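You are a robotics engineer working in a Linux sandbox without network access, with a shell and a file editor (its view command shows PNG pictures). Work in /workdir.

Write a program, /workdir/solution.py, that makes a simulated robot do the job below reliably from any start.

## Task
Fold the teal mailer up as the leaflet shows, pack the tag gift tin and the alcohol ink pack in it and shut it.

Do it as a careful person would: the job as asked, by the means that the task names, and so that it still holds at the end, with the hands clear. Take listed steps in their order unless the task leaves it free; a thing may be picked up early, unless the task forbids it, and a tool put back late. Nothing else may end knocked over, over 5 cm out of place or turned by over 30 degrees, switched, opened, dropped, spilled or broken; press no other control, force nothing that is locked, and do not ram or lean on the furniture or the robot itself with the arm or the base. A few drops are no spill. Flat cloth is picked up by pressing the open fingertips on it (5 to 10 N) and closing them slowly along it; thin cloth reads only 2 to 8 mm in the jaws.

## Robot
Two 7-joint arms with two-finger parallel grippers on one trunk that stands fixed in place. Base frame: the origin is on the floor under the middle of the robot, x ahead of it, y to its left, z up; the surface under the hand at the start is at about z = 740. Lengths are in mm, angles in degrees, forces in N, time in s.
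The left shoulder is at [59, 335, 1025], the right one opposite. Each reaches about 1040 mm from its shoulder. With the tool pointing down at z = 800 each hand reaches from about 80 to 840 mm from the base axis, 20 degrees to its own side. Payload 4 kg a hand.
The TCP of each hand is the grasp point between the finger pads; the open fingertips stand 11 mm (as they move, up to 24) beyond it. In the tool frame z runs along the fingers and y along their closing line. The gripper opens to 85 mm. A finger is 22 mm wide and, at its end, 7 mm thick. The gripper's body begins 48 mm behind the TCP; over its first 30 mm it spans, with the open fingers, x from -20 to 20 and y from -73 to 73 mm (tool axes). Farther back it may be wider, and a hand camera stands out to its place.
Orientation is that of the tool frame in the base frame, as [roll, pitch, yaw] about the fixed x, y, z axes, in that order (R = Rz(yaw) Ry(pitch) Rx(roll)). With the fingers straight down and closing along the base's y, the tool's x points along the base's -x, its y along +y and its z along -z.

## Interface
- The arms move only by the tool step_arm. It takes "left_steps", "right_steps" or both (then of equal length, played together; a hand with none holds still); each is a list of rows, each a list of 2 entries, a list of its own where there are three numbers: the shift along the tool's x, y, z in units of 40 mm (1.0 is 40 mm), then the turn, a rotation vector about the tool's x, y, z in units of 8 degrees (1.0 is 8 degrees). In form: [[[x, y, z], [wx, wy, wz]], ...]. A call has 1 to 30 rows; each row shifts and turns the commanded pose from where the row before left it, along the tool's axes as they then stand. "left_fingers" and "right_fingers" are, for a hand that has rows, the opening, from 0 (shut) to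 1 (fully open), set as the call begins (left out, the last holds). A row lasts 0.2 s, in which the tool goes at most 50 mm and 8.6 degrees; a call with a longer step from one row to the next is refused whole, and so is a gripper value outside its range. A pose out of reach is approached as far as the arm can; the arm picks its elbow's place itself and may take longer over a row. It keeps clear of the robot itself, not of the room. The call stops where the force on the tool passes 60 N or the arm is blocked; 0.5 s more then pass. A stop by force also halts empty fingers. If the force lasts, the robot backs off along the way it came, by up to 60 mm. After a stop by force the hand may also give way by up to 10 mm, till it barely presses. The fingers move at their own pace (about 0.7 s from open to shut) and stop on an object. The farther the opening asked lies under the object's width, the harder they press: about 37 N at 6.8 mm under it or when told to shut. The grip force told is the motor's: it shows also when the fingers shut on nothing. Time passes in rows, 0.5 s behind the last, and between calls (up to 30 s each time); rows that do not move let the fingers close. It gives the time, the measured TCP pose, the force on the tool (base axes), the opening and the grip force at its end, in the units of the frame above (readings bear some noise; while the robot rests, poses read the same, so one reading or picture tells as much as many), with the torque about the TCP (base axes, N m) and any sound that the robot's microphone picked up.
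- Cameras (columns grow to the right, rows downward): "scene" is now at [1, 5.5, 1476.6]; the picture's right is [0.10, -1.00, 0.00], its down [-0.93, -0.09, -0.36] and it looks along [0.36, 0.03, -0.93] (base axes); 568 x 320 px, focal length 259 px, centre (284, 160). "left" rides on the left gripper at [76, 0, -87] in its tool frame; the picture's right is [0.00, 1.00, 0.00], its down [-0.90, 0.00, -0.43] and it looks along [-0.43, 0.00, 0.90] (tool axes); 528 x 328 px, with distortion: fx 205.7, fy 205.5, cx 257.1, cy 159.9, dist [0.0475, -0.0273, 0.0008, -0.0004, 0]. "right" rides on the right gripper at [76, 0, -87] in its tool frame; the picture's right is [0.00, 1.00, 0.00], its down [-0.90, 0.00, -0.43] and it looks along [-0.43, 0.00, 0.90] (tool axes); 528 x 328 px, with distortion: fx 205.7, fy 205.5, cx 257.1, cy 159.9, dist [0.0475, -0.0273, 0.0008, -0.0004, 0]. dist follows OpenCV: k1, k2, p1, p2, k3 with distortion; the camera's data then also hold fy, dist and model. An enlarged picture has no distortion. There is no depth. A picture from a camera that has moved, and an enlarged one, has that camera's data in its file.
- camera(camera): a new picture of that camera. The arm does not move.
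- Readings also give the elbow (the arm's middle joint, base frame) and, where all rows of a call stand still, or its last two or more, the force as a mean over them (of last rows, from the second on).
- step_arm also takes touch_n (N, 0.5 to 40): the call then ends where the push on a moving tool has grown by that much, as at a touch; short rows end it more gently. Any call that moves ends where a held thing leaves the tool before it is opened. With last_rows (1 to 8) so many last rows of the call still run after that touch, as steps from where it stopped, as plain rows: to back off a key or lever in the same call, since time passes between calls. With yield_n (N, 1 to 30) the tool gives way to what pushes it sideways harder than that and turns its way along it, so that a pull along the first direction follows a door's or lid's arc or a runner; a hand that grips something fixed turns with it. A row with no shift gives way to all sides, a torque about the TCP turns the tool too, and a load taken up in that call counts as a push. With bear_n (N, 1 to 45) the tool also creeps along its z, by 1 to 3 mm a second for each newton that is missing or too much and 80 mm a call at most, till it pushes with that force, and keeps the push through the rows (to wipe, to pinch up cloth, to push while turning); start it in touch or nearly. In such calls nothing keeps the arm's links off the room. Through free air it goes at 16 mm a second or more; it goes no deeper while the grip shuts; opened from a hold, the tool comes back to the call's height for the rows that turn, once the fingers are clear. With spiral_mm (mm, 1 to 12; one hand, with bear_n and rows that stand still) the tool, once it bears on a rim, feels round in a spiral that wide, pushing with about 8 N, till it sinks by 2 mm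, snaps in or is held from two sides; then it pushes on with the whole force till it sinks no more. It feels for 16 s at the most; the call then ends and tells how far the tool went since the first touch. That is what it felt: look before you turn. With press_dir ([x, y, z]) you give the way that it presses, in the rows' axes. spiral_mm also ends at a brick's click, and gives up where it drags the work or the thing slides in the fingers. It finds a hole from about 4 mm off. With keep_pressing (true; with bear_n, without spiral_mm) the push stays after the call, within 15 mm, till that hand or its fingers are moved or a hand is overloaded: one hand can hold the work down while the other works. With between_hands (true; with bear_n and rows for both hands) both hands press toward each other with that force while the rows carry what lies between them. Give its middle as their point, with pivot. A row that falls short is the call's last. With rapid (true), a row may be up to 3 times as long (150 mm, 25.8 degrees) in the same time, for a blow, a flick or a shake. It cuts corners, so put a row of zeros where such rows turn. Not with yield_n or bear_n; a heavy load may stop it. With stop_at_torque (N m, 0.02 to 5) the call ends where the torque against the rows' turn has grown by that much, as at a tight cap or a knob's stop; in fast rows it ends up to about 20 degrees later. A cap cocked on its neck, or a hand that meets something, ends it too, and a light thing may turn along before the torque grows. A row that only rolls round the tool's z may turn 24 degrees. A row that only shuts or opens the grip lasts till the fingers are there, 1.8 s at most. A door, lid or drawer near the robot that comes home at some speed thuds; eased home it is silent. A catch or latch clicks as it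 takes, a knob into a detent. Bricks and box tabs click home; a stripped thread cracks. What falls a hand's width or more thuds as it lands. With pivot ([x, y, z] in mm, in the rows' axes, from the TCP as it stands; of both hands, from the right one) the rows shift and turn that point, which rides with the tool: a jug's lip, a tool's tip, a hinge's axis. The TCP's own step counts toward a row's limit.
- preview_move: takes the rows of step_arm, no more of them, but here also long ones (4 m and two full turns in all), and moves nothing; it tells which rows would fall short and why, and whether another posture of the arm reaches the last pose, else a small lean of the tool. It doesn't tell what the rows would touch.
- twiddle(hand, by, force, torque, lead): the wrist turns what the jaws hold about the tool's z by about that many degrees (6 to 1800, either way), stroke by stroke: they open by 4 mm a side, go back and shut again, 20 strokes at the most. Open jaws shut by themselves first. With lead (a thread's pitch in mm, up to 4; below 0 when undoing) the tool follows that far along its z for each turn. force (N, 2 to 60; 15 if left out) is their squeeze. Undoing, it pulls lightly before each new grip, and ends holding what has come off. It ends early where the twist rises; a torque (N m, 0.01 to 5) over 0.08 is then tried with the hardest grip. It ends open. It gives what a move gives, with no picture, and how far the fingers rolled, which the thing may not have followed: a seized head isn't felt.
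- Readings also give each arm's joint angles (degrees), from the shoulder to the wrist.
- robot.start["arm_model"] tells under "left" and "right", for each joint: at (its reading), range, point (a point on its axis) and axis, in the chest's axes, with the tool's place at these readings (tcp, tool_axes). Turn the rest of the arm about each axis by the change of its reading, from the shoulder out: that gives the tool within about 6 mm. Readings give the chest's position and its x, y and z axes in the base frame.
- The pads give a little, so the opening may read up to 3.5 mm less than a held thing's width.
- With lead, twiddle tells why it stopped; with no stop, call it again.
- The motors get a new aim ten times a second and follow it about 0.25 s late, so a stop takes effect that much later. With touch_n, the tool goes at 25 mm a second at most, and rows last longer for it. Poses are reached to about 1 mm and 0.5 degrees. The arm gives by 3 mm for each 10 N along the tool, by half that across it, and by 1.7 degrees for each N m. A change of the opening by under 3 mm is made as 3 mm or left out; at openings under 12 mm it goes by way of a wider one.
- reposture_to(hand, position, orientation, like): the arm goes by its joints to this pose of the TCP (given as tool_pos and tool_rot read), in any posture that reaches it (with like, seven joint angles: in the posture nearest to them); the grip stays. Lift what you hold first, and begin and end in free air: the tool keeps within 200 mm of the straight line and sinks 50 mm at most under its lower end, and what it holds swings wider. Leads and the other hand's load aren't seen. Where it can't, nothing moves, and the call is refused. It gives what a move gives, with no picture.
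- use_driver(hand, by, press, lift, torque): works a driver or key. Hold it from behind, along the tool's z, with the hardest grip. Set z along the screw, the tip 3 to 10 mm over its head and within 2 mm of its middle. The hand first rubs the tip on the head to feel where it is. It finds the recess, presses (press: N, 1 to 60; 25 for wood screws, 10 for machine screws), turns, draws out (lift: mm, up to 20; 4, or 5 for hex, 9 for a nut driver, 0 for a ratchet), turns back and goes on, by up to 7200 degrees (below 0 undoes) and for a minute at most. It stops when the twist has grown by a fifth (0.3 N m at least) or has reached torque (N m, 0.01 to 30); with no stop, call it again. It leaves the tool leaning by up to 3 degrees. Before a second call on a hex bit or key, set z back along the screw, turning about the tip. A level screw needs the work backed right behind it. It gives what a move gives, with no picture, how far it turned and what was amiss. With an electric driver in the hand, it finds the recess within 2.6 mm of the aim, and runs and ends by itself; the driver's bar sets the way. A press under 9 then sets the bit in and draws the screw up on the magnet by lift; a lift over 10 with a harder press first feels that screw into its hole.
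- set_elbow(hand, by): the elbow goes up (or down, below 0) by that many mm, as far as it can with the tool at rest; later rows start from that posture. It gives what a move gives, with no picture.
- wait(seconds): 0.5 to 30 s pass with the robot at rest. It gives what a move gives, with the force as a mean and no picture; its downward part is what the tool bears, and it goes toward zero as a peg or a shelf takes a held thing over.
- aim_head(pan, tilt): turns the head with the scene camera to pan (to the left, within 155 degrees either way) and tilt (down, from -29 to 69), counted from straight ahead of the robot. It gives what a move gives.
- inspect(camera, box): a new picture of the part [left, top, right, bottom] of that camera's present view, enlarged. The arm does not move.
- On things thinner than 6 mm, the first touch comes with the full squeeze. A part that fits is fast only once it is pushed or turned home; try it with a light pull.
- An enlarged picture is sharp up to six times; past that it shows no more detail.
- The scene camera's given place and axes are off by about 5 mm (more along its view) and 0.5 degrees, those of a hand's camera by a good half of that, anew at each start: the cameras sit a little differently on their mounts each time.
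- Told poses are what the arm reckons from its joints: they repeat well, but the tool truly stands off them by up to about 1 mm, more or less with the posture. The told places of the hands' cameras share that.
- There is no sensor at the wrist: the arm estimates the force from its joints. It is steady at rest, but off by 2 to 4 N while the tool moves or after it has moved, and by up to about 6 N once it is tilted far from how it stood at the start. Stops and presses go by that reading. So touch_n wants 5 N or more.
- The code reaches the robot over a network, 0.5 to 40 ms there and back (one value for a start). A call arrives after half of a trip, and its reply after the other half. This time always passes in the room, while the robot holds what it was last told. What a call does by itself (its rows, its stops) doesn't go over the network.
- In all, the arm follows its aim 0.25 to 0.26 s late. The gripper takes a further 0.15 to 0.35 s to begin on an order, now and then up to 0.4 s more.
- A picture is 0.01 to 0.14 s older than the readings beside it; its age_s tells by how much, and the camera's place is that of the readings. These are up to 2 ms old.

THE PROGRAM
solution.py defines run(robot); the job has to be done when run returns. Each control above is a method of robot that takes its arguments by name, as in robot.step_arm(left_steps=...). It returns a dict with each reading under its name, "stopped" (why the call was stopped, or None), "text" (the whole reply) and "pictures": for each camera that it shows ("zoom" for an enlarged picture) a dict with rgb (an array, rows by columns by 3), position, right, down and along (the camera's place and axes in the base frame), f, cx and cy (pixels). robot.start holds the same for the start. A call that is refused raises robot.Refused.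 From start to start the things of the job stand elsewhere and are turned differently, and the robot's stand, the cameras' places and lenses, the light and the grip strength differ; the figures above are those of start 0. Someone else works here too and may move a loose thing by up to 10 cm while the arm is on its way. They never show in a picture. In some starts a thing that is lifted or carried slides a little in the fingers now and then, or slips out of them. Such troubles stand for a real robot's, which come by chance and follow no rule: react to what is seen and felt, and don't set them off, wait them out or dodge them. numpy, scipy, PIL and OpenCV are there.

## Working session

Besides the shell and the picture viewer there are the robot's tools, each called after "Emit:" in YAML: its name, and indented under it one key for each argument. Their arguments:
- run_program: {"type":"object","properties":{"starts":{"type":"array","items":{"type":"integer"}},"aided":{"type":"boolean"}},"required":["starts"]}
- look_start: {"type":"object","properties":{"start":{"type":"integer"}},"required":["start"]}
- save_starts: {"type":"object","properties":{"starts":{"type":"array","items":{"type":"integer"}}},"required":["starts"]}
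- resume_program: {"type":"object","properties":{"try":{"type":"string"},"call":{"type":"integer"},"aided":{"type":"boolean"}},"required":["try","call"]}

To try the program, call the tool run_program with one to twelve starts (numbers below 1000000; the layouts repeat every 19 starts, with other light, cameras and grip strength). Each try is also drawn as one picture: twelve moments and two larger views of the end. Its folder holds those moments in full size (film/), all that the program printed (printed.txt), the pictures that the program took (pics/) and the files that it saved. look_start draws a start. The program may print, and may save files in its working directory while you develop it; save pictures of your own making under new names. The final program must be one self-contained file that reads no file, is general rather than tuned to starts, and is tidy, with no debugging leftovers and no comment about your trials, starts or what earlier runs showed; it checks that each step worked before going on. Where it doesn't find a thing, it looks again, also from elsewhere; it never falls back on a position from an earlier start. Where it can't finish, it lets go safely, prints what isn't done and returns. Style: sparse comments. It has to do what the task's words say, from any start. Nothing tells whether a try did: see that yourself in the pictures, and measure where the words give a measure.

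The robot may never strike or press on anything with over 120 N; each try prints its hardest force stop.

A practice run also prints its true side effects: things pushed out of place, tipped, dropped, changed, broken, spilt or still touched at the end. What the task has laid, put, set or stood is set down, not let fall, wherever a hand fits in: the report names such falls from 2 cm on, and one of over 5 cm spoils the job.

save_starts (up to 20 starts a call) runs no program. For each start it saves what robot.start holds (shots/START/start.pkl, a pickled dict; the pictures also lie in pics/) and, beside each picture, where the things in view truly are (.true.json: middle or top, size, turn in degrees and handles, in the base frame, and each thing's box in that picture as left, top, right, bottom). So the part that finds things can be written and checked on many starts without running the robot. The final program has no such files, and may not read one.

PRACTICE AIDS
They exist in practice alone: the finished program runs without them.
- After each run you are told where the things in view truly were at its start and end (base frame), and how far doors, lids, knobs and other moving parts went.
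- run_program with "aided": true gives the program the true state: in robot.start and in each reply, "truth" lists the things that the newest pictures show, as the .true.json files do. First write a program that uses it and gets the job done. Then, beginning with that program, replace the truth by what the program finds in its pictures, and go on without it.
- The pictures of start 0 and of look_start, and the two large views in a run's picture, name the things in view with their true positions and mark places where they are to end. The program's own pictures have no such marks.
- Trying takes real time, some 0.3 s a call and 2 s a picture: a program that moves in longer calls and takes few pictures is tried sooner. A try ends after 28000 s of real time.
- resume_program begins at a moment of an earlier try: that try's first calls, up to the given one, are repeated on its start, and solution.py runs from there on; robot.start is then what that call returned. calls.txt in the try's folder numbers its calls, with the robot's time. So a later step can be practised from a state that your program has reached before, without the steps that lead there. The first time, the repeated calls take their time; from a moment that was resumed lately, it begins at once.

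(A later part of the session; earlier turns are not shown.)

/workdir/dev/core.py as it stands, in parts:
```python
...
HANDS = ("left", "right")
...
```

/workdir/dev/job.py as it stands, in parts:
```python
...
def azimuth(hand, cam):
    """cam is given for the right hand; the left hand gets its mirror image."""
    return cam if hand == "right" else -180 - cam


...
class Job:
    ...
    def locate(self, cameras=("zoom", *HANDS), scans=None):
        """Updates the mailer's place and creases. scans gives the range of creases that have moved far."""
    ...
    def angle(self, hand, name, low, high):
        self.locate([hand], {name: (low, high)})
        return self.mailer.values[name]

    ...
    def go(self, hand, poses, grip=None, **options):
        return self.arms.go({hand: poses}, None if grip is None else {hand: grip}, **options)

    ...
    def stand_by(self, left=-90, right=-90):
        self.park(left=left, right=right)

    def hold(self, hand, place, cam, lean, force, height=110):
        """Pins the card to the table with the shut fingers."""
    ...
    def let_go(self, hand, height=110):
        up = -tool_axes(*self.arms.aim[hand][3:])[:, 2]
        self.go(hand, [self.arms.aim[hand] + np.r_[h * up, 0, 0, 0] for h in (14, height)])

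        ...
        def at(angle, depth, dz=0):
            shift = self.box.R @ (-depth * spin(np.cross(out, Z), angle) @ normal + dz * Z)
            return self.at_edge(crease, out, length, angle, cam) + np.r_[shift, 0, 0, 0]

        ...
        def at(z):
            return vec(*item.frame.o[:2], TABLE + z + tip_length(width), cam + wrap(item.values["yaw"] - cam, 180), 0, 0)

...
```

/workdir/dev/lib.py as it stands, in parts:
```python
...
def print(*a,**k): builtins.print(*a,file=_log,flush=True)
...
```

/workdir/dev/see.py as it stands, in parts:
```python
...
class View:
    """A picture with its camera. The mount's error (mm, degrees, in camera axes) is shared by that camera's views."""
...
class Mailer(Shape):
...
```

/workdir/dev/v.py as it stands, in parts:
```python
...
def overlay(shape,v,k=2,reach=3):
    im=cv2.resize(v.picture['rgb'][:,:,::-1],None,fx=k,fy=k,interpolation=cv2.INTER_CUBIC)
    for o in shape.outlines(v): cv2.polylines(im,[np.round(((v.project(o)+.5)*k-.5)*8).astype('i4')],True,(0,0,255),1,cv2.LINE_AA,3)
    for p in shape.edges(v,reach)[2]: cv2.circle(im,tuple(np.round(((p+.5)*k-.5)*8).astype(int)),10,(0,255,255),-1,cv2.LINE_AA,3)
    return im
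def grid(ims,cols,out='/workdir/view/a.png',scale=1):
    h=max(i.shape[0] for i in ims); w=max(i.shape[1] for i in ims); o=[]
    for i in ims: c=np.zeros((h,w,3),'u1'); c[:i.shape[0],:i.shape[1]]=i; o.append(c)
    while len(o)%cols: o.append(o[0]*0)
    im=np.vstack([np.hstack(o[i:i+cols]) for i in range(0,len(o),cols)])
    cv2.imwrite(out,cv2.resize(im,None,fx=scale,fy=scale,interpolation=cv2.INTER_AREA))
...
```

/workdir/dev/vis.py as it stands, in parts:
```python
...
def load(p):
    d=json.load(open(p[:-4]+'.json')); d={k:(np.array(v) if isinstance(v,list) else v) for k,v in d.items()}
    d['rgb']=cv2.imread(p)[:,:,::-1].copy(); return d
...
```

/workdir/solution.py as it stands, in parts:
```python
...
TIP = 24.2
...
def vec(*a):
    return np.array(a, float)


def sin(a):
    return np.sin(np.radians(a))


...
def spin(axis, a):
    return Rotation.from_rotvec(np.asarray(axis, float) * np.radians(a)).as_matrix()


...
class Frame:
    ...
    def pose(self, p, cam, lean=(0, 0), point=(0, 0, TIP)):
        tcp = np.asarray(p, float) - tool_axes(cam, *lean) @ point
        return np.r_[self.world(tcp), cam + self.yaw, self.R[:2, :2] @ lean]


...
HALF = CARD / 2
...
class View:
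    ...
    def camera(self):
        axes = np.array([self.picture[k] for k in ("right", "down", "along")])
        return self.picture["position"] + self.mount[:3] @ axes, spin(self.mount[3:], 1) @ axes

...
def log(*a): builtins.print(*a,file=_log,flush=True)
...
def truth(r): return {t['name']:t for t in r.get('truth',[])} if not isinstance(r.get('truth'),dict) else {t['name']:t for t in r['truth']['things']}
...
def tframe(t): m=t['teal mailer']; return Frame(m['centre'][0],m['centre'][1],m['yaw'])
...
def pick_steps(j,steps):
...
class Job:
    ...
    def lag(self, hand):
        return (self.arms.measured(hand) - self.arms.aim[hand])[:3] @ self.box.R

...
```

```bash
cd /workdir; dev/lg - | grep -v '^ J '
```

```text
#### 067_start10
== finding the blank t=0.0
 V1 t=8 q0.96 (389 24 -80.0) err -1 2 0.0
 mounts [3.1 1.9 -4.8 -0.5 -0.2 0.2] [-2.3 1.4 -0.6 0.3 -0.1 0.3] [2.5 2.1 -3.7 0. 0.3 0.1]
 table 252.0 696.0 [-604. 720.] places [416. 0.] [384. 0. 740.] [470. 0. 740.]
== clearing the table t=8.2
 V2 t=11 q0.95 (390 23 -79.9) err -0 1 0.1
 room for alcohol ink pack 47.66396
 room for tag gift tin 0.0
 item tag gift tin [384.2 328.2] 140 err [-1.8 1.2] 0
 grip 56.8 24.0
 spot [392. 340. 740.] 0.0 -39.81149691005169
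 grip 56.8 24.3
down 1 t=22.4 | l e[0.2 -0.3 0.] F[1. 0.4 0.1] w56.8 j19,16
down -2 t=23.5 | l e[0.3 -0.2 1.8] F[0.3 -0.6 3.9] w56.8 j19,16
== turning the blank t=30.3
 V3 t=32 q0.95 (390 23 -79.9) err -0 1 0.1
 V4 t=35 q0.83 (391 21 -79.6) err 1 -1 0.4 RLW=4/0
touch t=37.0 | l e[-0. 0.1 1.3] F[-0.6 -0.4 4.9] w0.0 j34,63 | r e[0.8 -0. 1.9] F[2.2 -1.6 4.] w0.0 j49,55
shoved t=41.0 | l e[0.7 -3.3 3.1] F[-0.9 -5.4 7.7] w0.0 j39,64 | r e[-1.7 -3.1 2.8] F[-0.3 -4.9 9.4] w0.0 j43,44
 V5 t=45 q0.97 (379 3 -90.4) err -0 1 0.6
== the back wall t=44.9
 V6 t=52 q0.96 (378 3 -90.4) err -1 1 0.6
hold t=56.2 | l e[1.5 -0.3 8.7] F[-2. -1.6 17.6] w0.0 j20,143
 pry back dz -0.3 felt 9.4 lag 6.4 depth 1.7
 V7 t=66 q0.89 (380 2 -90.5) err 1 1 0.5
 pry back dz -0.2 felt 8.7 lag 4.9 depth 2.0
 V8 t=73 q0.80 (380 2 -90.5) err 1 1 0.5 BW=7/6 ROW=5/0
 V9 t=78 q0.85 (381 -0 -90.7) err 3 -1 0.3 BW=28/24 LID=3/8
 V10 t=84 q0.93 (378 4 -91.1) err -0 2 -0.1 BW=23/25 ROW=1/0
 V11 t=86 q0.94 (378 4 -91.1) err -0 2 -0.1
hold t=90.1 | l e[1.4 1.1 6.6] F[-0.1 -0.1 19.3] w0.0 j12,149
 >> over t=98.4 BW=146 LBE=-20 RBE=-20 M[0.9 1.1 1.] y-91 t0 | r e[0.2 4.1 8.2] F[2.8 4.7 16.7]
 V12 t=118 q0.88 (378 5 -90.9) err -1 2 0.1 BW=87 LID=5/1 LBE=-4/-20 RBE=-11/-20
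== moving the blank t=117.9
 V13 t=120 q0.91 (378 5 -91.0) err -1 2 -0.0 LBE=-9/-20 RBE=-15/-20
 V14 t=124 q0.86 (378 5 -90.6) err -1 2 0.4
touch t=126.1 | l e[0.6 0.9 1.5] F[0.7 -0.7 6.4] w0.0 j19,93 | r e[0. -0.4 1.6] F[0.5 0.4 5.4] w0.0 j20,89
shoved t=129.4 | l e[0.8 -1. 2.9] F[0.8 -5.7 10.1] w0.0 j34,109 | r e[-0.2 -1.9 3.1] F[-0.2 -6.1 8.2] w0.0 j34,108
 V15 t=134 q0.93 (468 1 -90.3) err -0 1 -0.3 BW=81 LBE=-18/-20 RBE=-21/-20
== the front wall t=133.7
 V16 t=136 q0.91 (468 1 -90.1) err -0 1 -0.1
hold t=141.3 | l e[2.6 5.8 11.4] F[-1.3 1.1 18.2] w0.0 j21,136
 pry front dz -0.4 felt 3.9 lag 1.8 depth 7.5
 NEAR t=146.6 hands 19 mm at row 7/8
 V17 t=150 q0.93 (470 1 -89.8) err -0 2 0.2 FW=7/3 BW=83/76
 pry front dz -0.2 felt 4.7 lag 2.3 depth 7.1
 NEAR t=153.2 hands 18 mm at row 7/8
 V18 t=156 q0.90 (470 0 -89.7) err -0 1 0.3 FW=18/15 LFE=4/-0
 >> over t=162.5 BW=76 FW=145 LFE=-19 RFE=-19 M[1.3 0.1 1.] y-90 t0 | r e[1.3 -4.5 6.8] F[4.9 -12. 15.4]
 reposture 11.0 s
 V19 t=194 q0.84 (468 2 -89.5) err 0 1 0.5 FW=68 BW=76 LID=1 LFE=3/-19 RFE=2/-19 RLW=-0/1
STUCK the front panel stands at 68 degrees
Not done: the front wall, the right ears, the left ears, the right side, the left side, packing the alcohol ink pack, packing the tag gift tin, the wings, shutting the lid (the front panel stands at 68 degrees).
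#### 067_start13
== finding the blank t=0.0
 V1 t=10 q0.97 (522 115 -57.5) err -1 1 0.5
 mounts [-0. -1.1 13.8 -0. 0.4 -0.4] [-2.6 -1.1 7.7 -0.2 -0. -0.2] [4.9 1. -2.5 0.3 -0.1 -0.1]
 table 304.0 776.0 [-556. 720.] places [494. 0.] [420. 0. 740.] [470. 0. 740.]
== clearing the table t=10.1
 V2 t=13 q0.97 (522 115 -57.6) err -1 1 0.4
 room for alcohol ink pack 41.426357
 room for tag gift tin 27.395308
== turning the blank t=12.9
 V3 t=15 q0.97 (522 115 -57.6) err -1 1 0.4
 reposture 3.7 s
 V4 t=36 q0.96 (489 51 -55.3) err -1 2 -0.3
 V5 t=40 q0.94 (492 50 -55.2) err 2 1 -0.2
touch t=41.9 | l e[0.1 -0.1 1.8] F[-0.4 0. 4.4] w0.0 j35,41 | r e[-0.5 0.2 1.8] F[-1.4 -0.7 3.4] w0.0 j80,91
shoved t=47.1 | l e[2.1 2.8 3.] F[1. 3.5 4.9] w0.0 j44,56 | r e[0.3 2.6 2.9] F[1.5 4.3 4.9] w0.0 j44,55
 V6 t=52 q0.94 (419 -9 -88.5) err -0 1 0.5
== the back wall t=52.5
 V7 t=59 q0.96 (418 -9 -88.5) err -1 1 0.5
hold t=63.9 | l e[3.6 0.2 9.6] F[-2.7 -2.1 18.1] w0.0 j25,127
 pry back dz -0.1 felt 8.3 lag 5.5 depth 2.3
 V8 t=75 q0.92 (420 -9 -88.5) err 1 1 0.5
 pry back dz -0.3 felt 8.1 lag 4.0 depth 2.4
 V9 t=82 q0.90 (421 -9 -88.5) err 2 1 0.5 BW=6/7
 V10 t=86 q0.89 (420 -9 -88.7) err 1 1 0.3 BW=26/25 LID=7/8
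 V11 t=93 q0.95 (418 -8 -88.9) err -1 1 0.1
 V12 t=96 q0.97 (418 -8 -88.8) err -1 1 0.2 LID=2/1
hold t=99.4 | l e[1.3 1.2 7.1] F[-1. -0.6 19.2] w0.0 j16,148
 >> over t=108.4 BW=146 LBE=-19 RBE=-19 M[1.1 0.6 1.] y-89 t0 | r e[-1.4 4.8 8.6] F[1.4 5.5 15.9]
 V13 t=129 q0.91 (418 -7 -88.7) err -1 1 0.3 BW=87 LBE=-14/-18 RBE=-14/-18
== moving the blank t=129.2
 V14 t=131 q0.95 (418 -7 -88.7) err -1 1 0.3
 V15 t=134 q0.94 (418 -7 -88.6) err -1 1 0.4
touch t=136.4 | l e[1.3 -0.2 1.7] F[-0.5 0.2 6.4] w0.0 j22,103 | r e[-1.6 -0.7 1.6] F[-0.8 -1.2 5.6] w0.0 j20,114
shoved t=139.1 | l e[1.9 -2.1 2.9] F[0.3 -5.8 11.4] w0.0 j31,116 | r e[-0.4 -3.1 3.1] F[1.8 -6.8 10.2] w0.0 j30,119
 V16 t=143 q0.97 (468 0 -90.0) err -0 1 0.0
== the front wall t=142.8
 V17 t=145 q0.96 (468 -3 -90.8) err -0 1 0.2 LBE=-19/-18
hold t=150.7 | l e[4.6 5.4 11.] F[-0.4 3.1 20.] w0.0 j21,142
 pry front dz -0.1 felt 0.4 lag 1.2 depth 9.5
 NEAR t=156.0 hands 18 mm at row 7/8
 V18 t=159 q0.93 (472 -11 -94.9) err -1 2 0.1
 pry front dz -0.2 felt 3.7 lag 2.1 depth 7.6
 NEAR t=162.8 hands 15 mm at row 7/8
 V19 t=166 q0.93 (473 -11 -94.6) err -1 2 0.4 FW=6/5
 pry front dz -0.2 felt 5.4 lag 2.3 depth 6.7
 NEAR t=169.7 hands 15 mm at row 7/8
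 V20 t=173 q0.93 (473 -11 -94.5) err -1 2 0.5 FW=17/16
 >> over t=178.7 BW=81 FW=144 LBE=-18 LFE=-18 RBE=-18 RFE=-18 M[1.5 1.3 1.] y-95 t0 | r e[-0.7 -4.6 7.] F[2.6 -8.3 16.4]
 reposture 9.4 s
 V21 t=207 q0.88 (471 -9 -94.4) err 0 1 -0.4 FW=68 BW=81 LFE=-3/-17 RFE=-3/-17
STUCK the front panel stands at 68 degrees
Not done: the front wall, the right ears, the left ears, the right side, the left side, packing the alcohol ink pack, packing the tag gift tin, the wings, shutting the lid (the front panel stands at 68 degrees).
```

```bash
cd /workdir; sed -n 153,212p dev/job_old.py; sed -n 421,432p dev/job_old.py; grep -h ">>" runs/042*/log.txt runs/041*/log.txt | cut -c1-170 | head -40
```

```text
    def fold_front(self):
        self.stand_by()
        self.locate()
        self.hold("left", (0, 25), -90, (-26, 0), (0, 4, 24))
        hinge = vec(24, -56.5, HALF)
        for i in range(5):
            self.pry("right", hinge, -Y, 68.5, -90, 12, 42, 6)
            t = angles(self.arms, self.box, 'free')
            self.locate(['right'])
            if t.get('FW', 0) > 8:
                break
        else:
            raise SystemExit
        hinge = hinge + 40 * X
        B = lambda a, L=68.5: self.at_edge(hinge, -Y, L, a, -90, (np.interp(a, [14, 90], [0, 22]), np.interp(a, [14, 40, 90], [-12, -20, 0])), np.interp(a, [14, 30], [9, 12]))
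        self.go("right", [B(25, 85), B(14, 80), B(14)], speed=15)
        self.go("right", [B(a) for a in np.linspace(14, 154, 16)], speed=20); angles(self.arms, self.box, 'top', hs=['right'])
        self.robot.wait(seconds=8); angles(self.arms, self.box, 'dwell', hs=['right'])
        self.go("right", [B(a) for a in np.linspace(150, 70, 10)], speed=20); angles(self.arms, self.box, 'rest')
        self.rise("right", 130)
        self.let_go("left", 130)

    def fold_back(self):
        self.stand_by()
        self.go("right", self.box.pose((150, 200, 100), -109))
        self.locate()
        self.hold("left", (27, 20), -90, (-15, 0), (-1, -2, 20))
        hinge = vec(97, 56.5, HALF)
        for i in range(4):
            self.pry("right", hinge, Y, 164.7, -109, 7, 40, 8, 1)
            t = angles(self.arms, self.box, 'free')
            if t.get('BW', 0) > 5:
                break
        else:
            raise SystemExit
        hinge = vec(101, 56.5, HALF)
        B = lambda a, L=160: self.at_edge(hinge, Y, L, a, -90, (np.interp(a, [10, 40, 75, 115], [0, 28, 28, 5]), np.interp(a, [60, 120], [0, 8])), np.interp(a, [6, 12, 80, 110], [14, 15, 15, 30]))
        self.go("right", [B(20, 190), B(6, 175), B(6)], speed=15)
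        cur = 6
        for top in (30, 74):
            self.go("right", [B(a) for a in np.linspace(cur, top, 6)[1:]], speed=25); t = angles(self.arms, self.box, top, hs=['right']); cur = top
            if top == 30 and t.get('BW', 0) < 15: raise SystemExit
        self.go("right", [B(a) for a in np.linspace(74, 22, 6)], speed=25)
        self.let_go("left", 120)
        self.hold("left", (-195, -10), -90, (-15, 0), (0, 0, 20))
        self.go("right", [B(a) for a in np.linspace(22, 108, 11)[1:]], speed=25); angles(self.arms, self.box, 108, hs=['right'])

        def C(a):
            u, length, ly = (np.interp(a, (108, 122, 132), k) for k in ((101, 55, 40), (130, 100, 62), (8, 24, 14)))
            return self.at_edge(vec(u, 56.5, HALF), Y, length, a, -90, (9, ly))

        for lo, hi in ((108, 132), (132, 144), (144, 150), (150, 155)):
            self.go("right", [C(a) for a in np.linspace(lo, hi, 5)], speed=15, rest=4); SEEN.clear(); angles(self.arms, self.box, hi, ['right', 'scene'], hs=['right']); joints(self.arms, 'right')
        self.robot.wait(seconds=8); angles(self.arms, self.box, 'dwell', ['right', 'scene'], hs=['right'])
        self.go("right", [C(a) for a in np.linspace(150, 108, 8)] + [B(a) for a in (100, 90, 78)] + [B(78, 190)], speed=25)
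        self.go("right", self.box.pose((190, 150, 170), -90))
        self.let_go("left", 130)
        angles(self.arms, self.box, 'rest', ['scene', 'right'])

    def fold_ears(self, hand):
    def collect(self):
        r = self.robot
        r.aim_head(pan=0, tilt=60); keep('s0', r.camera(camera='scene'))
        for k, cams in enumerate(((-90, -90), (0, -180))):
            self.stand_by(*cams)
            for c in ('scene', 'left', 'right'):
                keep('%s%d' % (c, k), r.camera(camera=c))
        keep('zoom', r.inspect(camera='scene', box=[184, 70, 384, 220]))
        self.arms.go({h: self.box.pose((SIDE[h] * 150, 139, 90), azimuth(h, -180)) for h in HANDS})
        for c in ('left', 'right'):
            keep(c + '2', r.camera(camera=c))
        keep('zoomr', r.inspect(camera='right', box=[100, 0, 428, 200]))
 >> pried t=34.0 BW=30 LID=15 RLW=6 M[0. 0. 1.] y-90 t0 | r e[1.8 4.5 1.7] F[1.7 5.1 2.2]
 >> free t=34.9 BW=6 LID=-1.5 RLW=0.8 M[0. 0. 1.] y-90 t0
 >> 30 t=39.2 BW=24 LID=9 M[-0. -1.  1.] y-91 t0 | r e[1.8 4.  1.7] F[3.9 4.6 1.3]
 >> 74 t=41.0 BW=68 RLW=3.3 M[-0. -1.  1.] y-91 t0 | r e[ 0.1 -0.4 -0.4] F[ 1.3  0.2 -0.5]
 >> 108 t=52.5 BW=103 LID=6 M[-1. -1.  2.] y-91 t0 | r e[0.  0.8 0.6] F[1.9 1.9 0.5]
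 >> 132 t=55.6 BW=131 M[-1.  0.  2.] y-90 t0 | r e[-0.4  0.5  0.3] F[-0.1  0.9  2.1]
 >> 144 t=58.0 BW=140 LBE=-7 RBE=-7 M[-1.  0.  1.] y-90 t0 | r e[-0.   2.5  3.1] F[0.5 3.6 5.9]
 >> 150 t=60.4 BW=144 LBE=-17 RBE=-17 M[-1.  0.  1.] y-90 t0 | r e[-0.1  3.1  4.4] F[ 1.4  5.  10. ]
 >> 155 t=62.7 BW=148 LBE=-26 RBE=-26 M[-1.  0.  1.] y-90 t0 | r e[-0.3  3.5  6.1] F[ 4.3  4.  14.1]
 >> dwell t=62.7 BW=151 LBE=-38 RBE=-38 M[-1.  0.  1.] y-90 t0 | r e[-0.3  3.5  6.1] F[ 4.3  4.  14.1]
 >> rest t=77.9 LBE=-18 RBE=-18 M[-1.  0.  1.] y-91 t0
 >> pried t=105.7 BW=76 FW=3.6 M[1. 2. 1.] y-90 t0 | r e[0.2 1.2 0.3] F[-0.2 -1.1 -0.5]
 >> free t=106.7  M[1. 2. 1.] y-90 t0
 >> pried t=112.2 FW=43 M[0. 0. 1.] y-90 t0 | r e[ 0.4 -3.2  0.7] F[ 2.1 -7.8  1.4]
 >> free t=113.1 FW=16 M[0. 0. 1.] y-90 t0
 >> top t=119.3 FW=145 LFE=-19 RFE=-19 M[0. 0. 1.] y-90 t0 | r e[ 1.1 -3.3  7.9] F[ 4.7 -9.9 15.3]
 >> dwell t=119.3 FW=150 LFE=-39 RFE=-39 M[0. 0. 1.] y-90 t0 | r e[ 1.1 -3.3  7.9] F[ 4.7 -9.9 15.3]
 >> rest t=130.4 FW=88 LFE=-19 RFE=-19 M[0. 0. 1.] y-90 t0
 >> near t=384.0 BW=77 FW=79 LBE=81 LFE=80 RBE=84 RFE=84 RIW=93 ROW=52 RWT=12 M[0. 0. 1.] y-90 t0 | l e[0.2 0.1 0. ] F[-4.  -1.3 19.8] | r e[-0.1  0.4 -0.6] F[ 2.5 -2.4  
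 >> touch t=385.1 RIW=100 RWT=15 M[0. 0. 1.] y-90 t0 | l e[0.2 0.1 0. ] F[-4.  -1.1 20.3] | r e[2.9 0.6 2.5] F[ 8.7 -4.8  7.9]
 >> 91 t=387.3 RBE=90 RFE=91 RIW=97 ROW=90 M[0. 0. 1.] y-90 t0 | l e[0.2 0.1 0. ] F[-3.8 -1.1 19.7] | r e[0.1 1.3 3.6] F[ 2.5 -2.5  7.6]
 >> press t=388.5 RFE=105 ROW=93 RWT=20 M[0. 0. 1.] y-90 t0 | l e[0.2 0.1 0. ] F[-3.6 -0.9 20. ] | r e[-2.8  1.5 11. ] F[ 1.2 -4.3 22.7]
 >> above t=390.2 RBE=104 M[0. 0. 1.] y-90 t0 | l e[  0.7  -2.7 -11.3] F[-0.4  1.3 -0.2] | r e[-3.2  1.6 10.9] F[ 0.3 -4.5 23. ]
 >> 50 t=392.6 RBE=93 RFE=93 RIW=117 ROW=91 RWT=29 M[0. 0. 1.] y-90 t0 | l e[  0.4  -3.  -10.4] F[-1.5  1.   0.9] | r e[-1.3  1.5 10.9] F[ 3.5 -3.7 23.3]
 >> 75 t=394.2 RBE=90 RFE=89 RIW=121 RWT=37 M[ 1. -0.  1.] y-90 t0 | l e[-7.7 -2.4 -5.7] F[-17.6  -3.5  13.4] | r e[-0.3  1.9 10.3] F[ 4.7 -3.  21.8]
 >> 88 t=395.8 RWT=41 M[5. 3. 1.] y-91 t0 | l e[-11.3  -0.8  -5.6] F[-23.6  -3.2  15. ] | r e[ 2.3  3.5 10. ] F[ 8.9 -1.  20.7]
 >> -17 t=397.1 RWT=44 M[5. 3. 1.] y-91 t0 | l e[-9.  -0.9 -6.8] F[-18.6  -1.5  11.3] | r e[ 2.   3.6 13.6] F[ 9.6 -2.5 28.7]
 >> -21 t=398.5 RWT=47 M[5. 3. 1.] y-91 t0 | l e[-6.7 -0.8 -7.8] F[-13.6   0.5   7.3] | r e[ 1.7  3.7 17. ] F[ 9.4 -4.  34.9]
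 >> -25 t=399.9 BW=79 RWT=50 M[5. 3. 1.] y-91 t0 | l e[-4.1 -0.8 -8.7] F[-9.   2.   4.6] | r e[ 1.1  3.8 20.6] F[10.3 -5.8 42.4]
 >> -29 t=401.2 RIW=120 RWT=53 M[5. 3. 1.] y-91 t0 | l e[-2.7 -0.9 -9.3] F[-6.3  3.1  3.1] | r e[ 0.3  3.9 24.3] F[ 9.9 -7.4 49.7]
 >> 92 t=402.6 RWT=57 M[5. 3. 1.] y-91 t0 | l e[-2.9 -1.3 -9.1] F[-7.2  1.7  3.8] | r e[-0.   4.  23.9] F[ 9.4 -7.2 48.9]
 >> back t=404.3 BW=81 FW=81 RBE=92 RFE=92 RIW=105 RWT=62 M[5. 3. 1.] y-91 t0 | l e[  0.1  -2.8 -11. ] F[ 0.3  0.3 -0.8] | r e[-0.9  3.9 23.4] F[ 7.9 -6.5 47.4]
 >> off t=406.3 RBE=89 RFE=89 RIW=114 ROW=89 RWT=42 M[10.  1.  1.] y-91 t0 | l e[ -0.   -2.3 -11.4] F[ 0.   0.  -0.2] | r e[-0.8  0.  -0.6] F[-0.3 -0.2 -0.1]
```

```bash
cd /workdir; cat > dev/vv.py <<'E'
# vv.py RUN n [n...]: overlays of the fitted model
exec(open('/workdir/dev/v.py').read())
def loadv(run,n):
    d=pickle.load(open(sorted(glob.glob('/workdir/runs/%s*'%run))[0]+'/v_%02d.pkl'%n,'rb'))
    d['views']=[View({**p,'rgb':cv2.imdecode(p['rgb'],1)},m) for p,m in zip(d['pics'],d['mounts'])]; return d
NAMES={'front':'front wall','back':'back wall','lid':'lid','tuck':'tuck flap'}
for _h in HANDS: NAMES.update({_h+' '+a:_h+' '+b for a,b in (('front ear','front ear'),('back ear','back ear'),('wing','lid wing'),('wall','outer wall'),('top','wall top'),('inner','inner wall'))})
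def tvals(d):
    t=d['truth']; v={n:t['teal mailer '+k]['now'] for n,k in NAMES.items() if 'teal mailer '+k in t}
    if 'teal mailer' in t: m=t['teal mailer']; v.update(x=m['centre'][0],y=m['centre'][1],yaw=m['yaw'])
    return v
if __name__=='__main__' and len(sys.argv)>2:
    ims=[]
    for n in sys.argv[2:]:
        d=loadv(sys.argv[1],int(n)); M=Mailer(); M.values.update(d['values'])
        for v in d['views']:
            im=overlay(M,v,1.5 if v.size[1]<600 else 1); s=min(790/im.shape[1],490/im.shape[0]); ims.append(cv2.resize(im,None,fx=s,fy=s,interpolation=cv2.INTER_AREA))
    grid(ims,2 if len(ims)<5 else 3,scale=1 if len(ims)<5 else .75)
E
python3 dev/vv.py 067_start13 17 21
```

```text
(no output)
```

View /workdir/view/a.png

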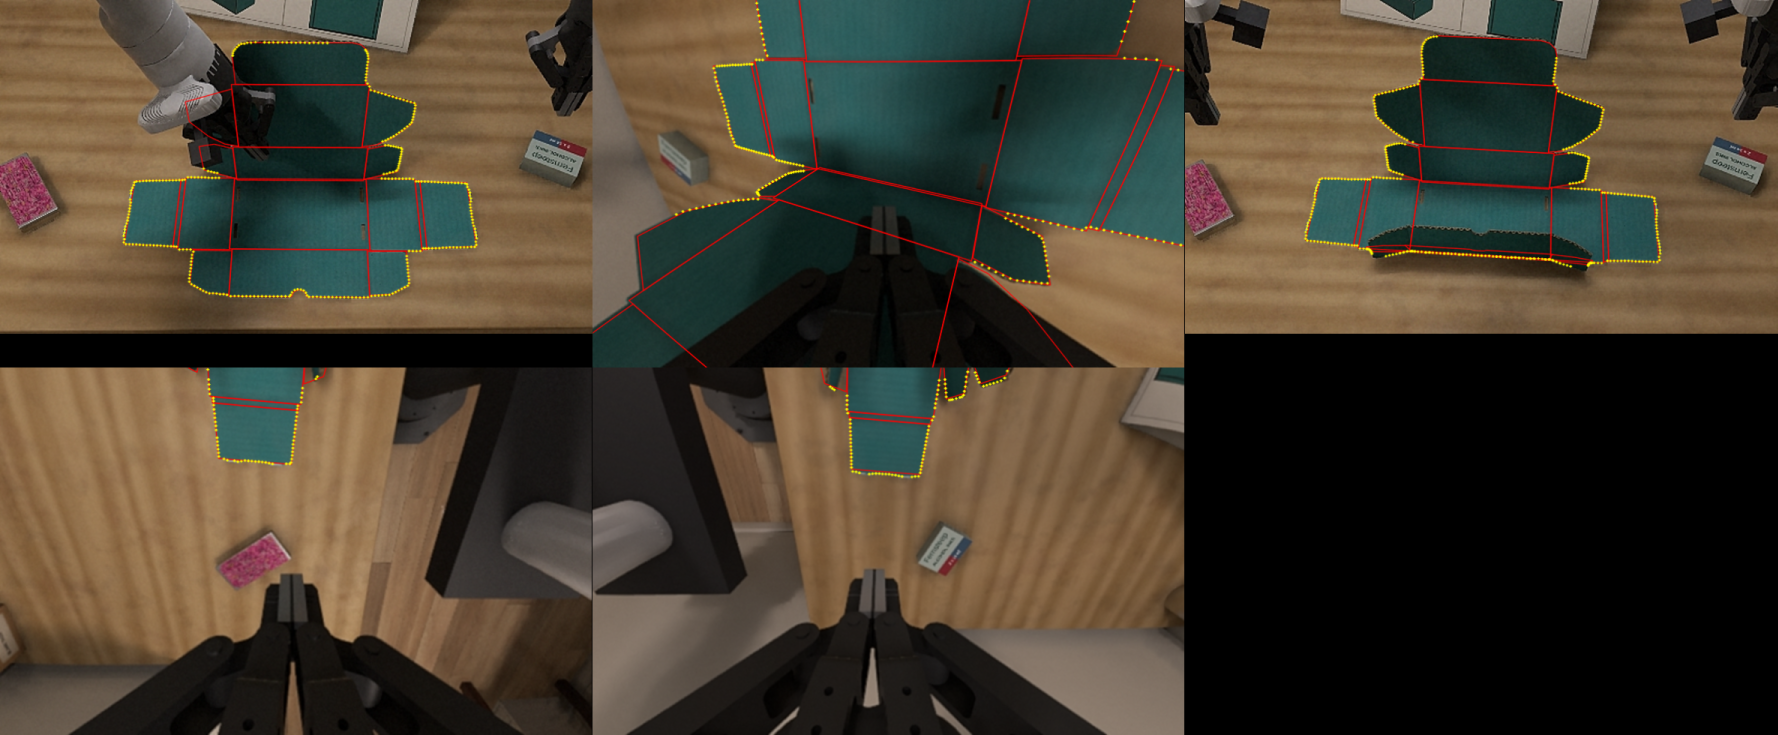

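```bash
cd /workdir; cat > dev/ed.py <<'E'
def ed(f,*pairs):
    p='/workdir/dev/%s.py'%f; s=open(p).read()
    for a,b in zip(pairs[::2],pairs[1::2]):
        assert s.count(a)==1,(s.count(a),a)
        s=s.replace(a,b)
    open(p,'w').write(s)
E
python3 - <<'E'
import sys; sys.path.insert(0,'dev')
from ed import ed
ed('see','''        """Sets one value to the trial at which the silhouette covers the thing best."""
        evidence, scores = [self.evidence(v) for v in views], []
''','''        """Sets one value to the trial at which the silhouette covers the thing best, in doubt to the nearest."""
        evidence, scores, expected = [self.evidence(v) for v in views], [], self.values[name]
''','''trials[np.argmax(scores)])''','''trials[np.argmax(scores - abs(trials - expected) * np.ptp(scores) / 600)])''')
ed('job','''        for _ in range(6):
            self.go(hand, [at(0, -5, 50), at(0, -5, 5)], 0)
''','''        for _ in range(7):
            self.go(hand, at(top, -14), 0, speed=12 if _ else 35)
            if self.angle(hand, name, 0, top) > enough:
                return
            self.go(hand, [at(0, -8, 25), at(0, -5, 5)])
''','''            self.go(hand, at(top, -14), speed=12)
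            if self.angle(hand, name, 0, top) > enough:
                return
        raise''','''        raise''',
'''self.hold("left", (0, 25), -90, (-26, 0), (0, 4, 24))''','''self.hold("left", (0, 15), -108, (-26, -2), (0, 4, 24))''',
'''        self.mailer.values["back"] = 90.0
''','''        self.mailer.values.update({"back": 87.0, "lid": 0.0, "left back ear": -18.0, "right back ear": -18.0})
''','''        self.stand_by(0, -180)
        self.locate(scans={"front": (0, 120)})
''','''        self.stand_by()
        self.mailer.values.update({"front": 88.0, "left front ear": -18.0, "right front ear": -18.0})
        self.locate(scans={"front": (1, 120)})
''','''        cam = azimuth(hand, -180)
        self.hold(other, (-s * 200''','''        cam = azimuth(hand, -180)
        self.stand_by(0, -180)
        self.hold(other, (-s * 200''','''        self.let_go(other, 130)
        self.stand_by(0, -180)
        self.locate()

    def check_pinch''','''        self.let_go(other, 130)

    def check_pinch''')
E
dev/mk 067_start13 front
```

```text
067_start13 t 142.8 call [['112', '142.8', 's', 'step_arm']]
```

Emit:
resume_program:
  try: "067_start13"
  call: 112
  aided: true

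```text
start 13: the program ran to its end; ended at 231 s after 59 calls; force stops 0; side effects: order mailer right back ear is still touched; order mailer left inner is still touched; picture: runs/068_start13/film.png
truly, at the start (base frame, mm): teal mailer middle [523.0, 114.0, 741.0], turned -58.0 degrees; tag gift tin middle [503.0, 381.0, 748.0], turned -147.0 degrees; teal mailer inside top [527.0, 116.0, 743.0], turned -58.0 degrees; alcohol ink pack middle [549.0, -365.0, 754.0], turned 62.0 degrees; teal mailer right front ear middle [509.0, -32.0, 741.0], turned to -0.0 degrees (shut 90.0, open 0.0); teal mailer left inner wall middle [415.0, 285.0, 741.0], turned to 0.0 degrees (shut 90.0, open 0.0); teal mailer left wall top middle [434.0, 254.0, 741.0], turned to 0.0 degrees (shut 90.0, open 0.0); teal mailer left outer wall middle [455.0, 222.0, 741.0], turned to -0.0 degrees (shut 90.0, open 0.0); teal mailer left back ear middle [537.0, 259.0, 741.0], turned to 0.0 degrees (shut 90.0, open 0.0); teal mailer front wall middle [447.0, 65.0, 741.0], turned to 0.0 degrees (shut 90.0, open 0.0); teal mailer left front ear middle [386.0, 163.0, 741.0], turned to -0.0 degrees (shut 90.0, open 0.0); teal mailer right wall top middle [612.0, -27.0, 741.0], turned to 0.0 degrees (shut 90.0, open 0.0); teal mailer right outer wall middle [592.0, 5.0, 741.0], turned to -0.0 degrees (shut 90.0, open 0.0); teal mailer right inner wall middle [632.0, -58.0, 741.0], turned to 0.0 degrees (shut 90.0, open 0.0); teal mailer left lid wing middle [618.0, 301.0, 741.0], turned to 0.0 degrees (shut 90.0, open 0.0); teal mailer back wall middle [600.0, 162.0, 741.0], turned to -0.0 degrees (shut 90.0, open 0.0)
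truly, at the end (base frame, mm): teal mailer middle [474.0, 4.0, 742.0], turned -93.0 degrees; tag gift tin middle [503.0, 381.0, 748.0], turned -147.0 degrees; teal mailer inside top [478.0, 4.0, 744.0], turned -93.0 degrees; alcohol ink pack middle [549.0, -365.0, 754.0], turned 62.0 degrees; teal mailer right back ear middle [516.0, -112.0, 775.0], turned to 20.4 degrees (shut 90.0, open 0.0); teal mailer left inner wall middle [484.0, 207.0, 742.0], turned to 0.4 degrees (shut 90.0, open 0.0); teal mailer left wall top middle [482.0, 170.0, 742.0], turned to 0.2 degrees (shut 90.0, open 0.0); teal mailer right outer wall middle [468.0, -124.0, 742.0], turned to 0.4 degrees (shut 90.0, open 0.0); teal mailer right wall top middle [466.0, -162.0, 742.0], turned to -0.0 degrees (shut 90.0, open 0.0); teal mailer left outer wall middle [480.0, 132.0, 742.0], turned to -0.7 degrees (shut 90.0, open 0.0); teal mailer left front ear middle [415.0, 121.0, 775.0], turned to -13.6 degrees (shut 90.0, open 0.0); teal mailer right inner wall middle [464.0, -199.0, 742.0], turned to 0.0 degrees (shut 90.0, open 0.0); teal mailer right lid wing middle [524.0, -107.0, 866.0], turned to 1.3 degrees (shut 90.0, open 0.0); teal mailer right front ear middle [404.0, -107.0, 774.0], turned to -13.6 degrees (shut 90.0, open 0.0); teal mailer left back ear middle [544.0, 114.0, 776.0], turned to -17.5 degrees (shut 90.0, open 0.0); teal mailer back wall middle [530.0, 1.0, 777.0], turned to 89.9 degrees (shut 90.0, open 0.0)
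truly, parts that move: teal mailer right front ear turns from 90 (shut) to 0 (open) degrees: -0 at the start, -29.4 to -0 on the way, -13.6 at the end; teal mailer left inner wall turns from 90 (shut) to 0 (open) degrees: 0 at the start, 0 to 1.4 on the way, 0.4 at the end; teal mailer left wall top turns from 90 (shut) to 0 (open) degrees: 0 at the start, -0.6 to 1 on the way, 0.2 at the end; teal mailer left outer wall turns from 90 (shut) to 0 (open) degrees: -0 at the start, -3.3 to 0.4 on the way, -0.7 at the end; teal mailer left back ear turns from 90 (shut) to 0 (open) degrees: 0 at the start, -37.1 to 1.1 on the way, -17.5 at the end; teal mailer front wall turns from 90 (shut) to 0 (open) degrees: 0 at the start, 0 to 147.6 on the way, 87 at the end; teal mailer left front ear turns from 90 (shut) to 0 (open) degrees: -0 at the start, -29.4 to 0.5 on the way, -13.6 at the end; teal mailer right wall top turns from 90 (shut) to 0 (open) degrees: 0 at the start, 0 to 0 on the way, -0 at the end
Not done: the right ears, the left ears, the right side, the left side, packing the alcohol ink pack, packing the tag gift tin, the wings, shutting the lid (stopped in row 13 (right hand): the arm was blocked (upper arm on something outside); the commanded pose is now the measured one).
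```

```bash
cd /workdir; dev/lg - | grep -v '^ J '
```

```text
#### 068_start13
== the front wall t=142.8
 V1 t=145 q0.96 (467 -0 -90.0) err -1 1 -0.0 BW=84/85 LBE=-19/-18 RBE=-17/-18
hold t=150.3 | l e[3.7 5.1 11.3] F[-2. 3.5 19.] w0.0 j18,152
 V2 t=153 q0.93 (467 1 -90.1) err -1 3 -0.1 BW=84/79
 pry front dz -0.2 felt 3.5 lag 2.5 depth 7.7
 V3 t=159 q0.95 (468 -0 -89.7) err -1 2 0.3
 pry front dz -0.1 felt 2.3 lag 2.9 depth 8.4
 V4 t=166 q0.93 (469 -0 -89.3) err -1 2 -0.3
 pry front dz -0.3 felt 3.5 lag 2.7 depth 7.7
 V5 t=172 q0.93 (470 -0 -88.9) err -1 2 0.1
 pry front dz -0.2 felt 4.6 lag 2.8 depth 7.1
 V6 t=179 q0.94 (470 -1 -88.7) err -2 2 0.3 FW=13/12
 >> over t=185.3 BW=79 FW=144 LBE=-18 LFE=-17 RBE=-18 RFE=-17 M[2.4 1.7 1.] y-89 t0 | r e[-0.9 -4.3 7.9] F[3.6 -7.6 15.9]
 reposture 10.2 s
 V7 t=213 q0.95 (467 2 -88.6) err 0 1 0.4 FW=87 BW=80 LFE=-13/-14 RFE=-14/-14
== the right ears t=212.7
 V8 t=219 q0.89 (468 2 -88.6) err 1 1 0.4
hold t=222.6 | l e[1. 1.4 4.8] F[-1.2 -0.9 12.6] w0.0 j24,64
 pinch right back ear 2.8
 ELBOW t=230.6 right [361.1 -528.2 1242.9]
 TEXT t=230.6 the right upper arm leant on something, up to 35 N
 TEXT t=230.6 hardest press of base, trunk or arm so far: 31 N
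 TEXT t=230.6 stopped in row 13 (right hand): the arm was blocked (upper arm on something outside); the commanded pose is now the measured one
STUCK stopped in row 13 (right hand): the arm was blocked (upper arm on something outside); the commanded pose is now the measured one
Not done: the right ears, the left ears, the right side, the left side, packing the alcohol ink pack, packing the tag gift tin, the wings, shutting the lid (stopped in row 13 (right hand): the arm was blocked (upper arm on something outside); the commanded pose is now the measured one).
```

```bash
cd /workdir; grep -H "ELBOW" runs/0[3-6]*/log.txt | sed 's/log.txt//; s/  */ /g' | tail -40; dev/lg 068 '^   J|reposture'; python3 -c "
import cv2,glob,numpy as np
f=sorted(glob.glob('runs/068_start13/film/*.png'))
im=cv2.imread('runs/068_start13/film.png'); print(im.shape); cv2.imwrite('view/a.png',im[im.shape[0]*55//100:])"
```

```text
runs/030_start10/: ELBOW t=201.0 right [ 114.9 -532. 1390. ]
runs/030_start10/: ELBOW t=248.6 left [ 371.1 522. 1233. ]
runs/043_start10/: ELBOW t=177.0 right [ 217.9 -584.1 1322.1]
runs/045_start10/: ELBOW t=336.9 right [ 347.1 -534. 1255.9]
runs/047_start10/: ELBOW t=426.3 left [ 329.9 563. 1248.1]
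runs/048_start10/: ELBOW t=336.9 right [ 348. -533. 1256.]
runs/068_start13/: ELBOW t=230.6 right [ 361.1 -528.2 1242.9]
#### 068_start13
 J right [39 10 51 109 152 -63 25] el [122 -289 1439]
 reposture 10.2 s
 J right [-5 14 -17 99 5 68 166] el [156 -344 1434]
Not done: the right ears, the left ears, the right side, the left side, packing the alcohol ink pack, packing the tag gift tin, the wings, shutting the lid (stopped in row 13 (right hand): the arm was blocked (upper arm on something outside); the commanded pose is now the measured one).
(1000, 1280, 3)
```

View /workdir/view/a.png

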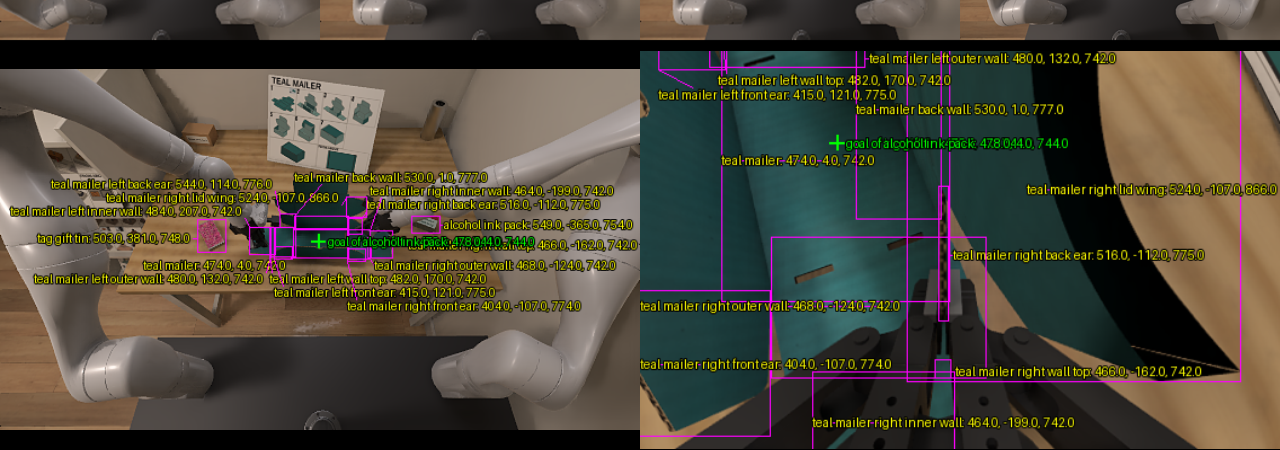

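```bash
cd /workdir; cat > dev/exp.py <<'E'
def exp(self):
    self.hold("left", (0, 15), -108, (-26, -2), (0, 4, 24))
    hand, crease, out, length = 'right', vec(24, -56.5, HALF), -Y, 68.5
    def T():
        t = truth(self.robot.camera(camera='right'))
        if 'teal mailer' in t: self.box = tframe(t)
        return t.get('teal mailer front wall', {}).get('now', -99)
    def trial(pre, push, rows, lean=0, cam=-90, top=14, rest=0):
        def at(angle, depth, dz=0):
            p = crease + spin(np.cross(out, Z), angle) @ ((length - depth) * out - HALF * Z) + dz * Z
            return self.box.pose(p, cam, (0, lean), (-11, 0 if cam == -90 else 7 * np.sign(sin(cam + 90)), TIP))
        self.go(hand, at(top, -14), 0)
        a0 = T()
        self.go(hand, at(0, -5, 5))
        self.go(hand, at(0, -5, -2), speed=3)
        dz = self.lag(hand)[2] - 2
        depth = push / 1.8
        self.go(hand, [at(0, -5, dz - pre), at(0, depth, dz - pre)], speed=3)
        l1 = self.lag(hand) - (0, 0, pre)
        self.go(hand, [at(a, depth, dz) for a in np.linspace(0, top, rows + 1)[1:]], speed=40)
        l2 = self.lag(hand); a1 = T()
        log('pre', pre, 'push', push, 'rows', rows, 'lean', lean, 'cam', cam, '| before', a0, 'lag', l1, '| top', a1, 'lag', l2)
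        self.go(hand, at(top, -14), speed=12)
    for k in range(2):
        trial(0.6, 12, 2); trial(2.8, 12, 2); trial(0.6, 6, 2); trial(2.8, 6, 2); trial(2.8, 18, 2); trial(2.8, 12, 1); trial(2.8, 12, 6)
        trial(2.8, 12, 2, 3); trial(2.8, 12, 2, -1.5); trial(2.8, 12, 2, 0, -70)
def run(robot):
    job = Job(robot); pick_steps(job, [('front', 0)]); exp(job)
E
dev/mk 067_start13 front front; cat dev/exp.py >> solution.py
```

```text
067_start13 t 142.8 call [['112', '142.8', 's', 'step_arm']]
```

Emit:
resume_program:
  try: "067_start13"
  call: 112
  aided: true

```text
start 13: the program ran to its end; ended at 274 s after 168 calls; force stops 0; side effects: order mailer is still touched; picture: runs/069_start13/film.png
truly, at the start (base frame, mm): teal mailer middle [523.0, 114.0, 741.0], turned -58.0 degrees; tag gift tin middle [503.0, 381.0, 748.0], turned -147.0 degrees; teal mailer inside top [527.0, 116.0, 743.0], turned -58.0 degrees; alcohol ink pack middle [549.0, -365.0, 754.0], turned 62.0 degrees; teal mailer right front ear middle [509.0, -32.0, 741.0], turned to -0.0 degrees (shut 90.0, open 0.0); teal mailer left inner wall middle [415.0, 285.0, 741.0], turned to 0.0 degrees (shut 90.0, open 0.0); teal mailer left wall top middle [434.0, 254.0, 741.0], turned to 0.0 degrees (shut 90.0, open 0.0); teal mailer left outer wall middle [455.0, 222.0, 741.0], turned to -0.0 degrees (shut 90.0, open 0.0); teal mailer left back ear middle [537.0, 259.0, 741.0], turned to 0.0 degrees (shut 90.0, open 0.0); teal mailer front wall middle [447.0, 65.0, 741.0], turned to 0.0 degrees (shut 90.0, open 0.0); teal mailer left front ear middle [386.0, 163.0, 741.0], turned to -0.0 degrees (shut 90.0, open 0.0); teal mailer right wall top middle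 [612.0, -27.0, 741.0], turned to 0.0 degrees (shut 90.0, open 0.0); teal mailer right outer wall middle [592.0, 5.0, 741.0], turned to -0.0 degrees (shut 90.0, open 0.0); teal mailer right inner wall middle [632.0, -58.0, 741.0], turned to 0.0 degrees (shut 90.0, open 0.0); teal mailer left lid wing middle [618.0, 301.0, 741.0], turned to 0.0 degrees (shut 90.0, open 0.0); teal mailer back wall middle [600.0, 162.0, 741.0], turned to -0.0 degrees (shut 90.0, open 0.0)
truly, at the end (base frame, mm): teal mailer middle [477.0, -3.0, 741.0], turned -87.0 degrees; tag gift tin middle [503.0, 381.0, 748.0], turned -147.0 degrees; teal mailer inside top [481.0, -2.0, 743.0], turned -87.0 degrees; alcohol ink pack middle [549.0, -365.0, 754.0], turned 62.0 degrees; teal mailer back wall middle [540.0, 1.0, 776.0], turned to 78.8 degrees (shut 90.0, open 0.0); teal mailer front wall middle [386.0, -7.0, 741.0], turned to 0.0 degrees (shut 90.0, open 0.0); teal mailer right front ear middle [393.0, -122.0, 742.0], turned to 0.2 degrees (shut 90.0, open 0.0); teal mailer lid middle [557.0, 1.0, 863.0], turned to 0.4 degrees (shut 90.0, open 0.0); teal mailer left back ear middle [541.0, 115.0, 773.0], turned to -17.4 degrees (shut 90.0, open 0.0); teal mailer right back ear middle [553.0, -113.0, 773.0], turned to -17.4 degrees (shut 90.0, open 0.0); teal mailer left outer wall middle [470.0, 125.0, 742.0], turned to 0.5 degrees (shut 90.0, open 0.0); teal mailer right outer wall middle [483.0, -130.0, 742.0], turned to 0.1 degrees (shut 90.0, open 0.0); teal mailer left lid wing middle [551.0, 109.0, 863.0], turned to -0.0 degrees (shut 90.0, open 0.0); teal mailer left front ear middle [382.0, 108.0, 742.0], turned to 0.2 degrees (shut 90.0, open 0.0); teal mailer right lid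 wing middle [562.0, -106.0, 863.0], turned to 1.2 degrees (shut 90.0, open 0.0); teal mailer left wall top middle [468.0, 163.0, 742.0], turned to -0.3 degrees (shut 90.0, open 0.0)
truly, parts that move: teal mailer right front ear turns from 90 (shut) to 0 (open) degrees: -0 at the start, -0 to 0.2 on the way, 0.2 at the end; teal mailer left inner wall turns from 90 (shut) to 0 (open) degrees: 0 at the start, 0 to 0.4 on the way, 0.4 at the end; teal mailer left wall top turns from 90 (shut) to 0 (open) degrees: 0 at the start, -0.4 to 0 on the way, -0.3 at the end; teal mailer left outer wall turns from 90 (shut) to 0 (open) degrees: -0 at the start, -0 to 0.7 on the way, 0.5 at the end; teal mailer left back ear turns from 90 (shut) to 0 (open) degrees: 0 at the start, -17.6 to 0 on the way, -17.4 at the end; teal mailer front wall turns from 90 (shut) to 0 (open) degrees: 0 at the start, 0 to 13 on the way, 0 at the end; teal mailer left front ear turns from 90 (shut) to 0 (open) degrees: -0 at the start, -0 to 0.3 on the way, 0.2 at the end; teal mailer right wall top turns from 90 (shut) to 0 (open) degrees: 0 at the start, 0 to 0 on the way, 0 at the end
```

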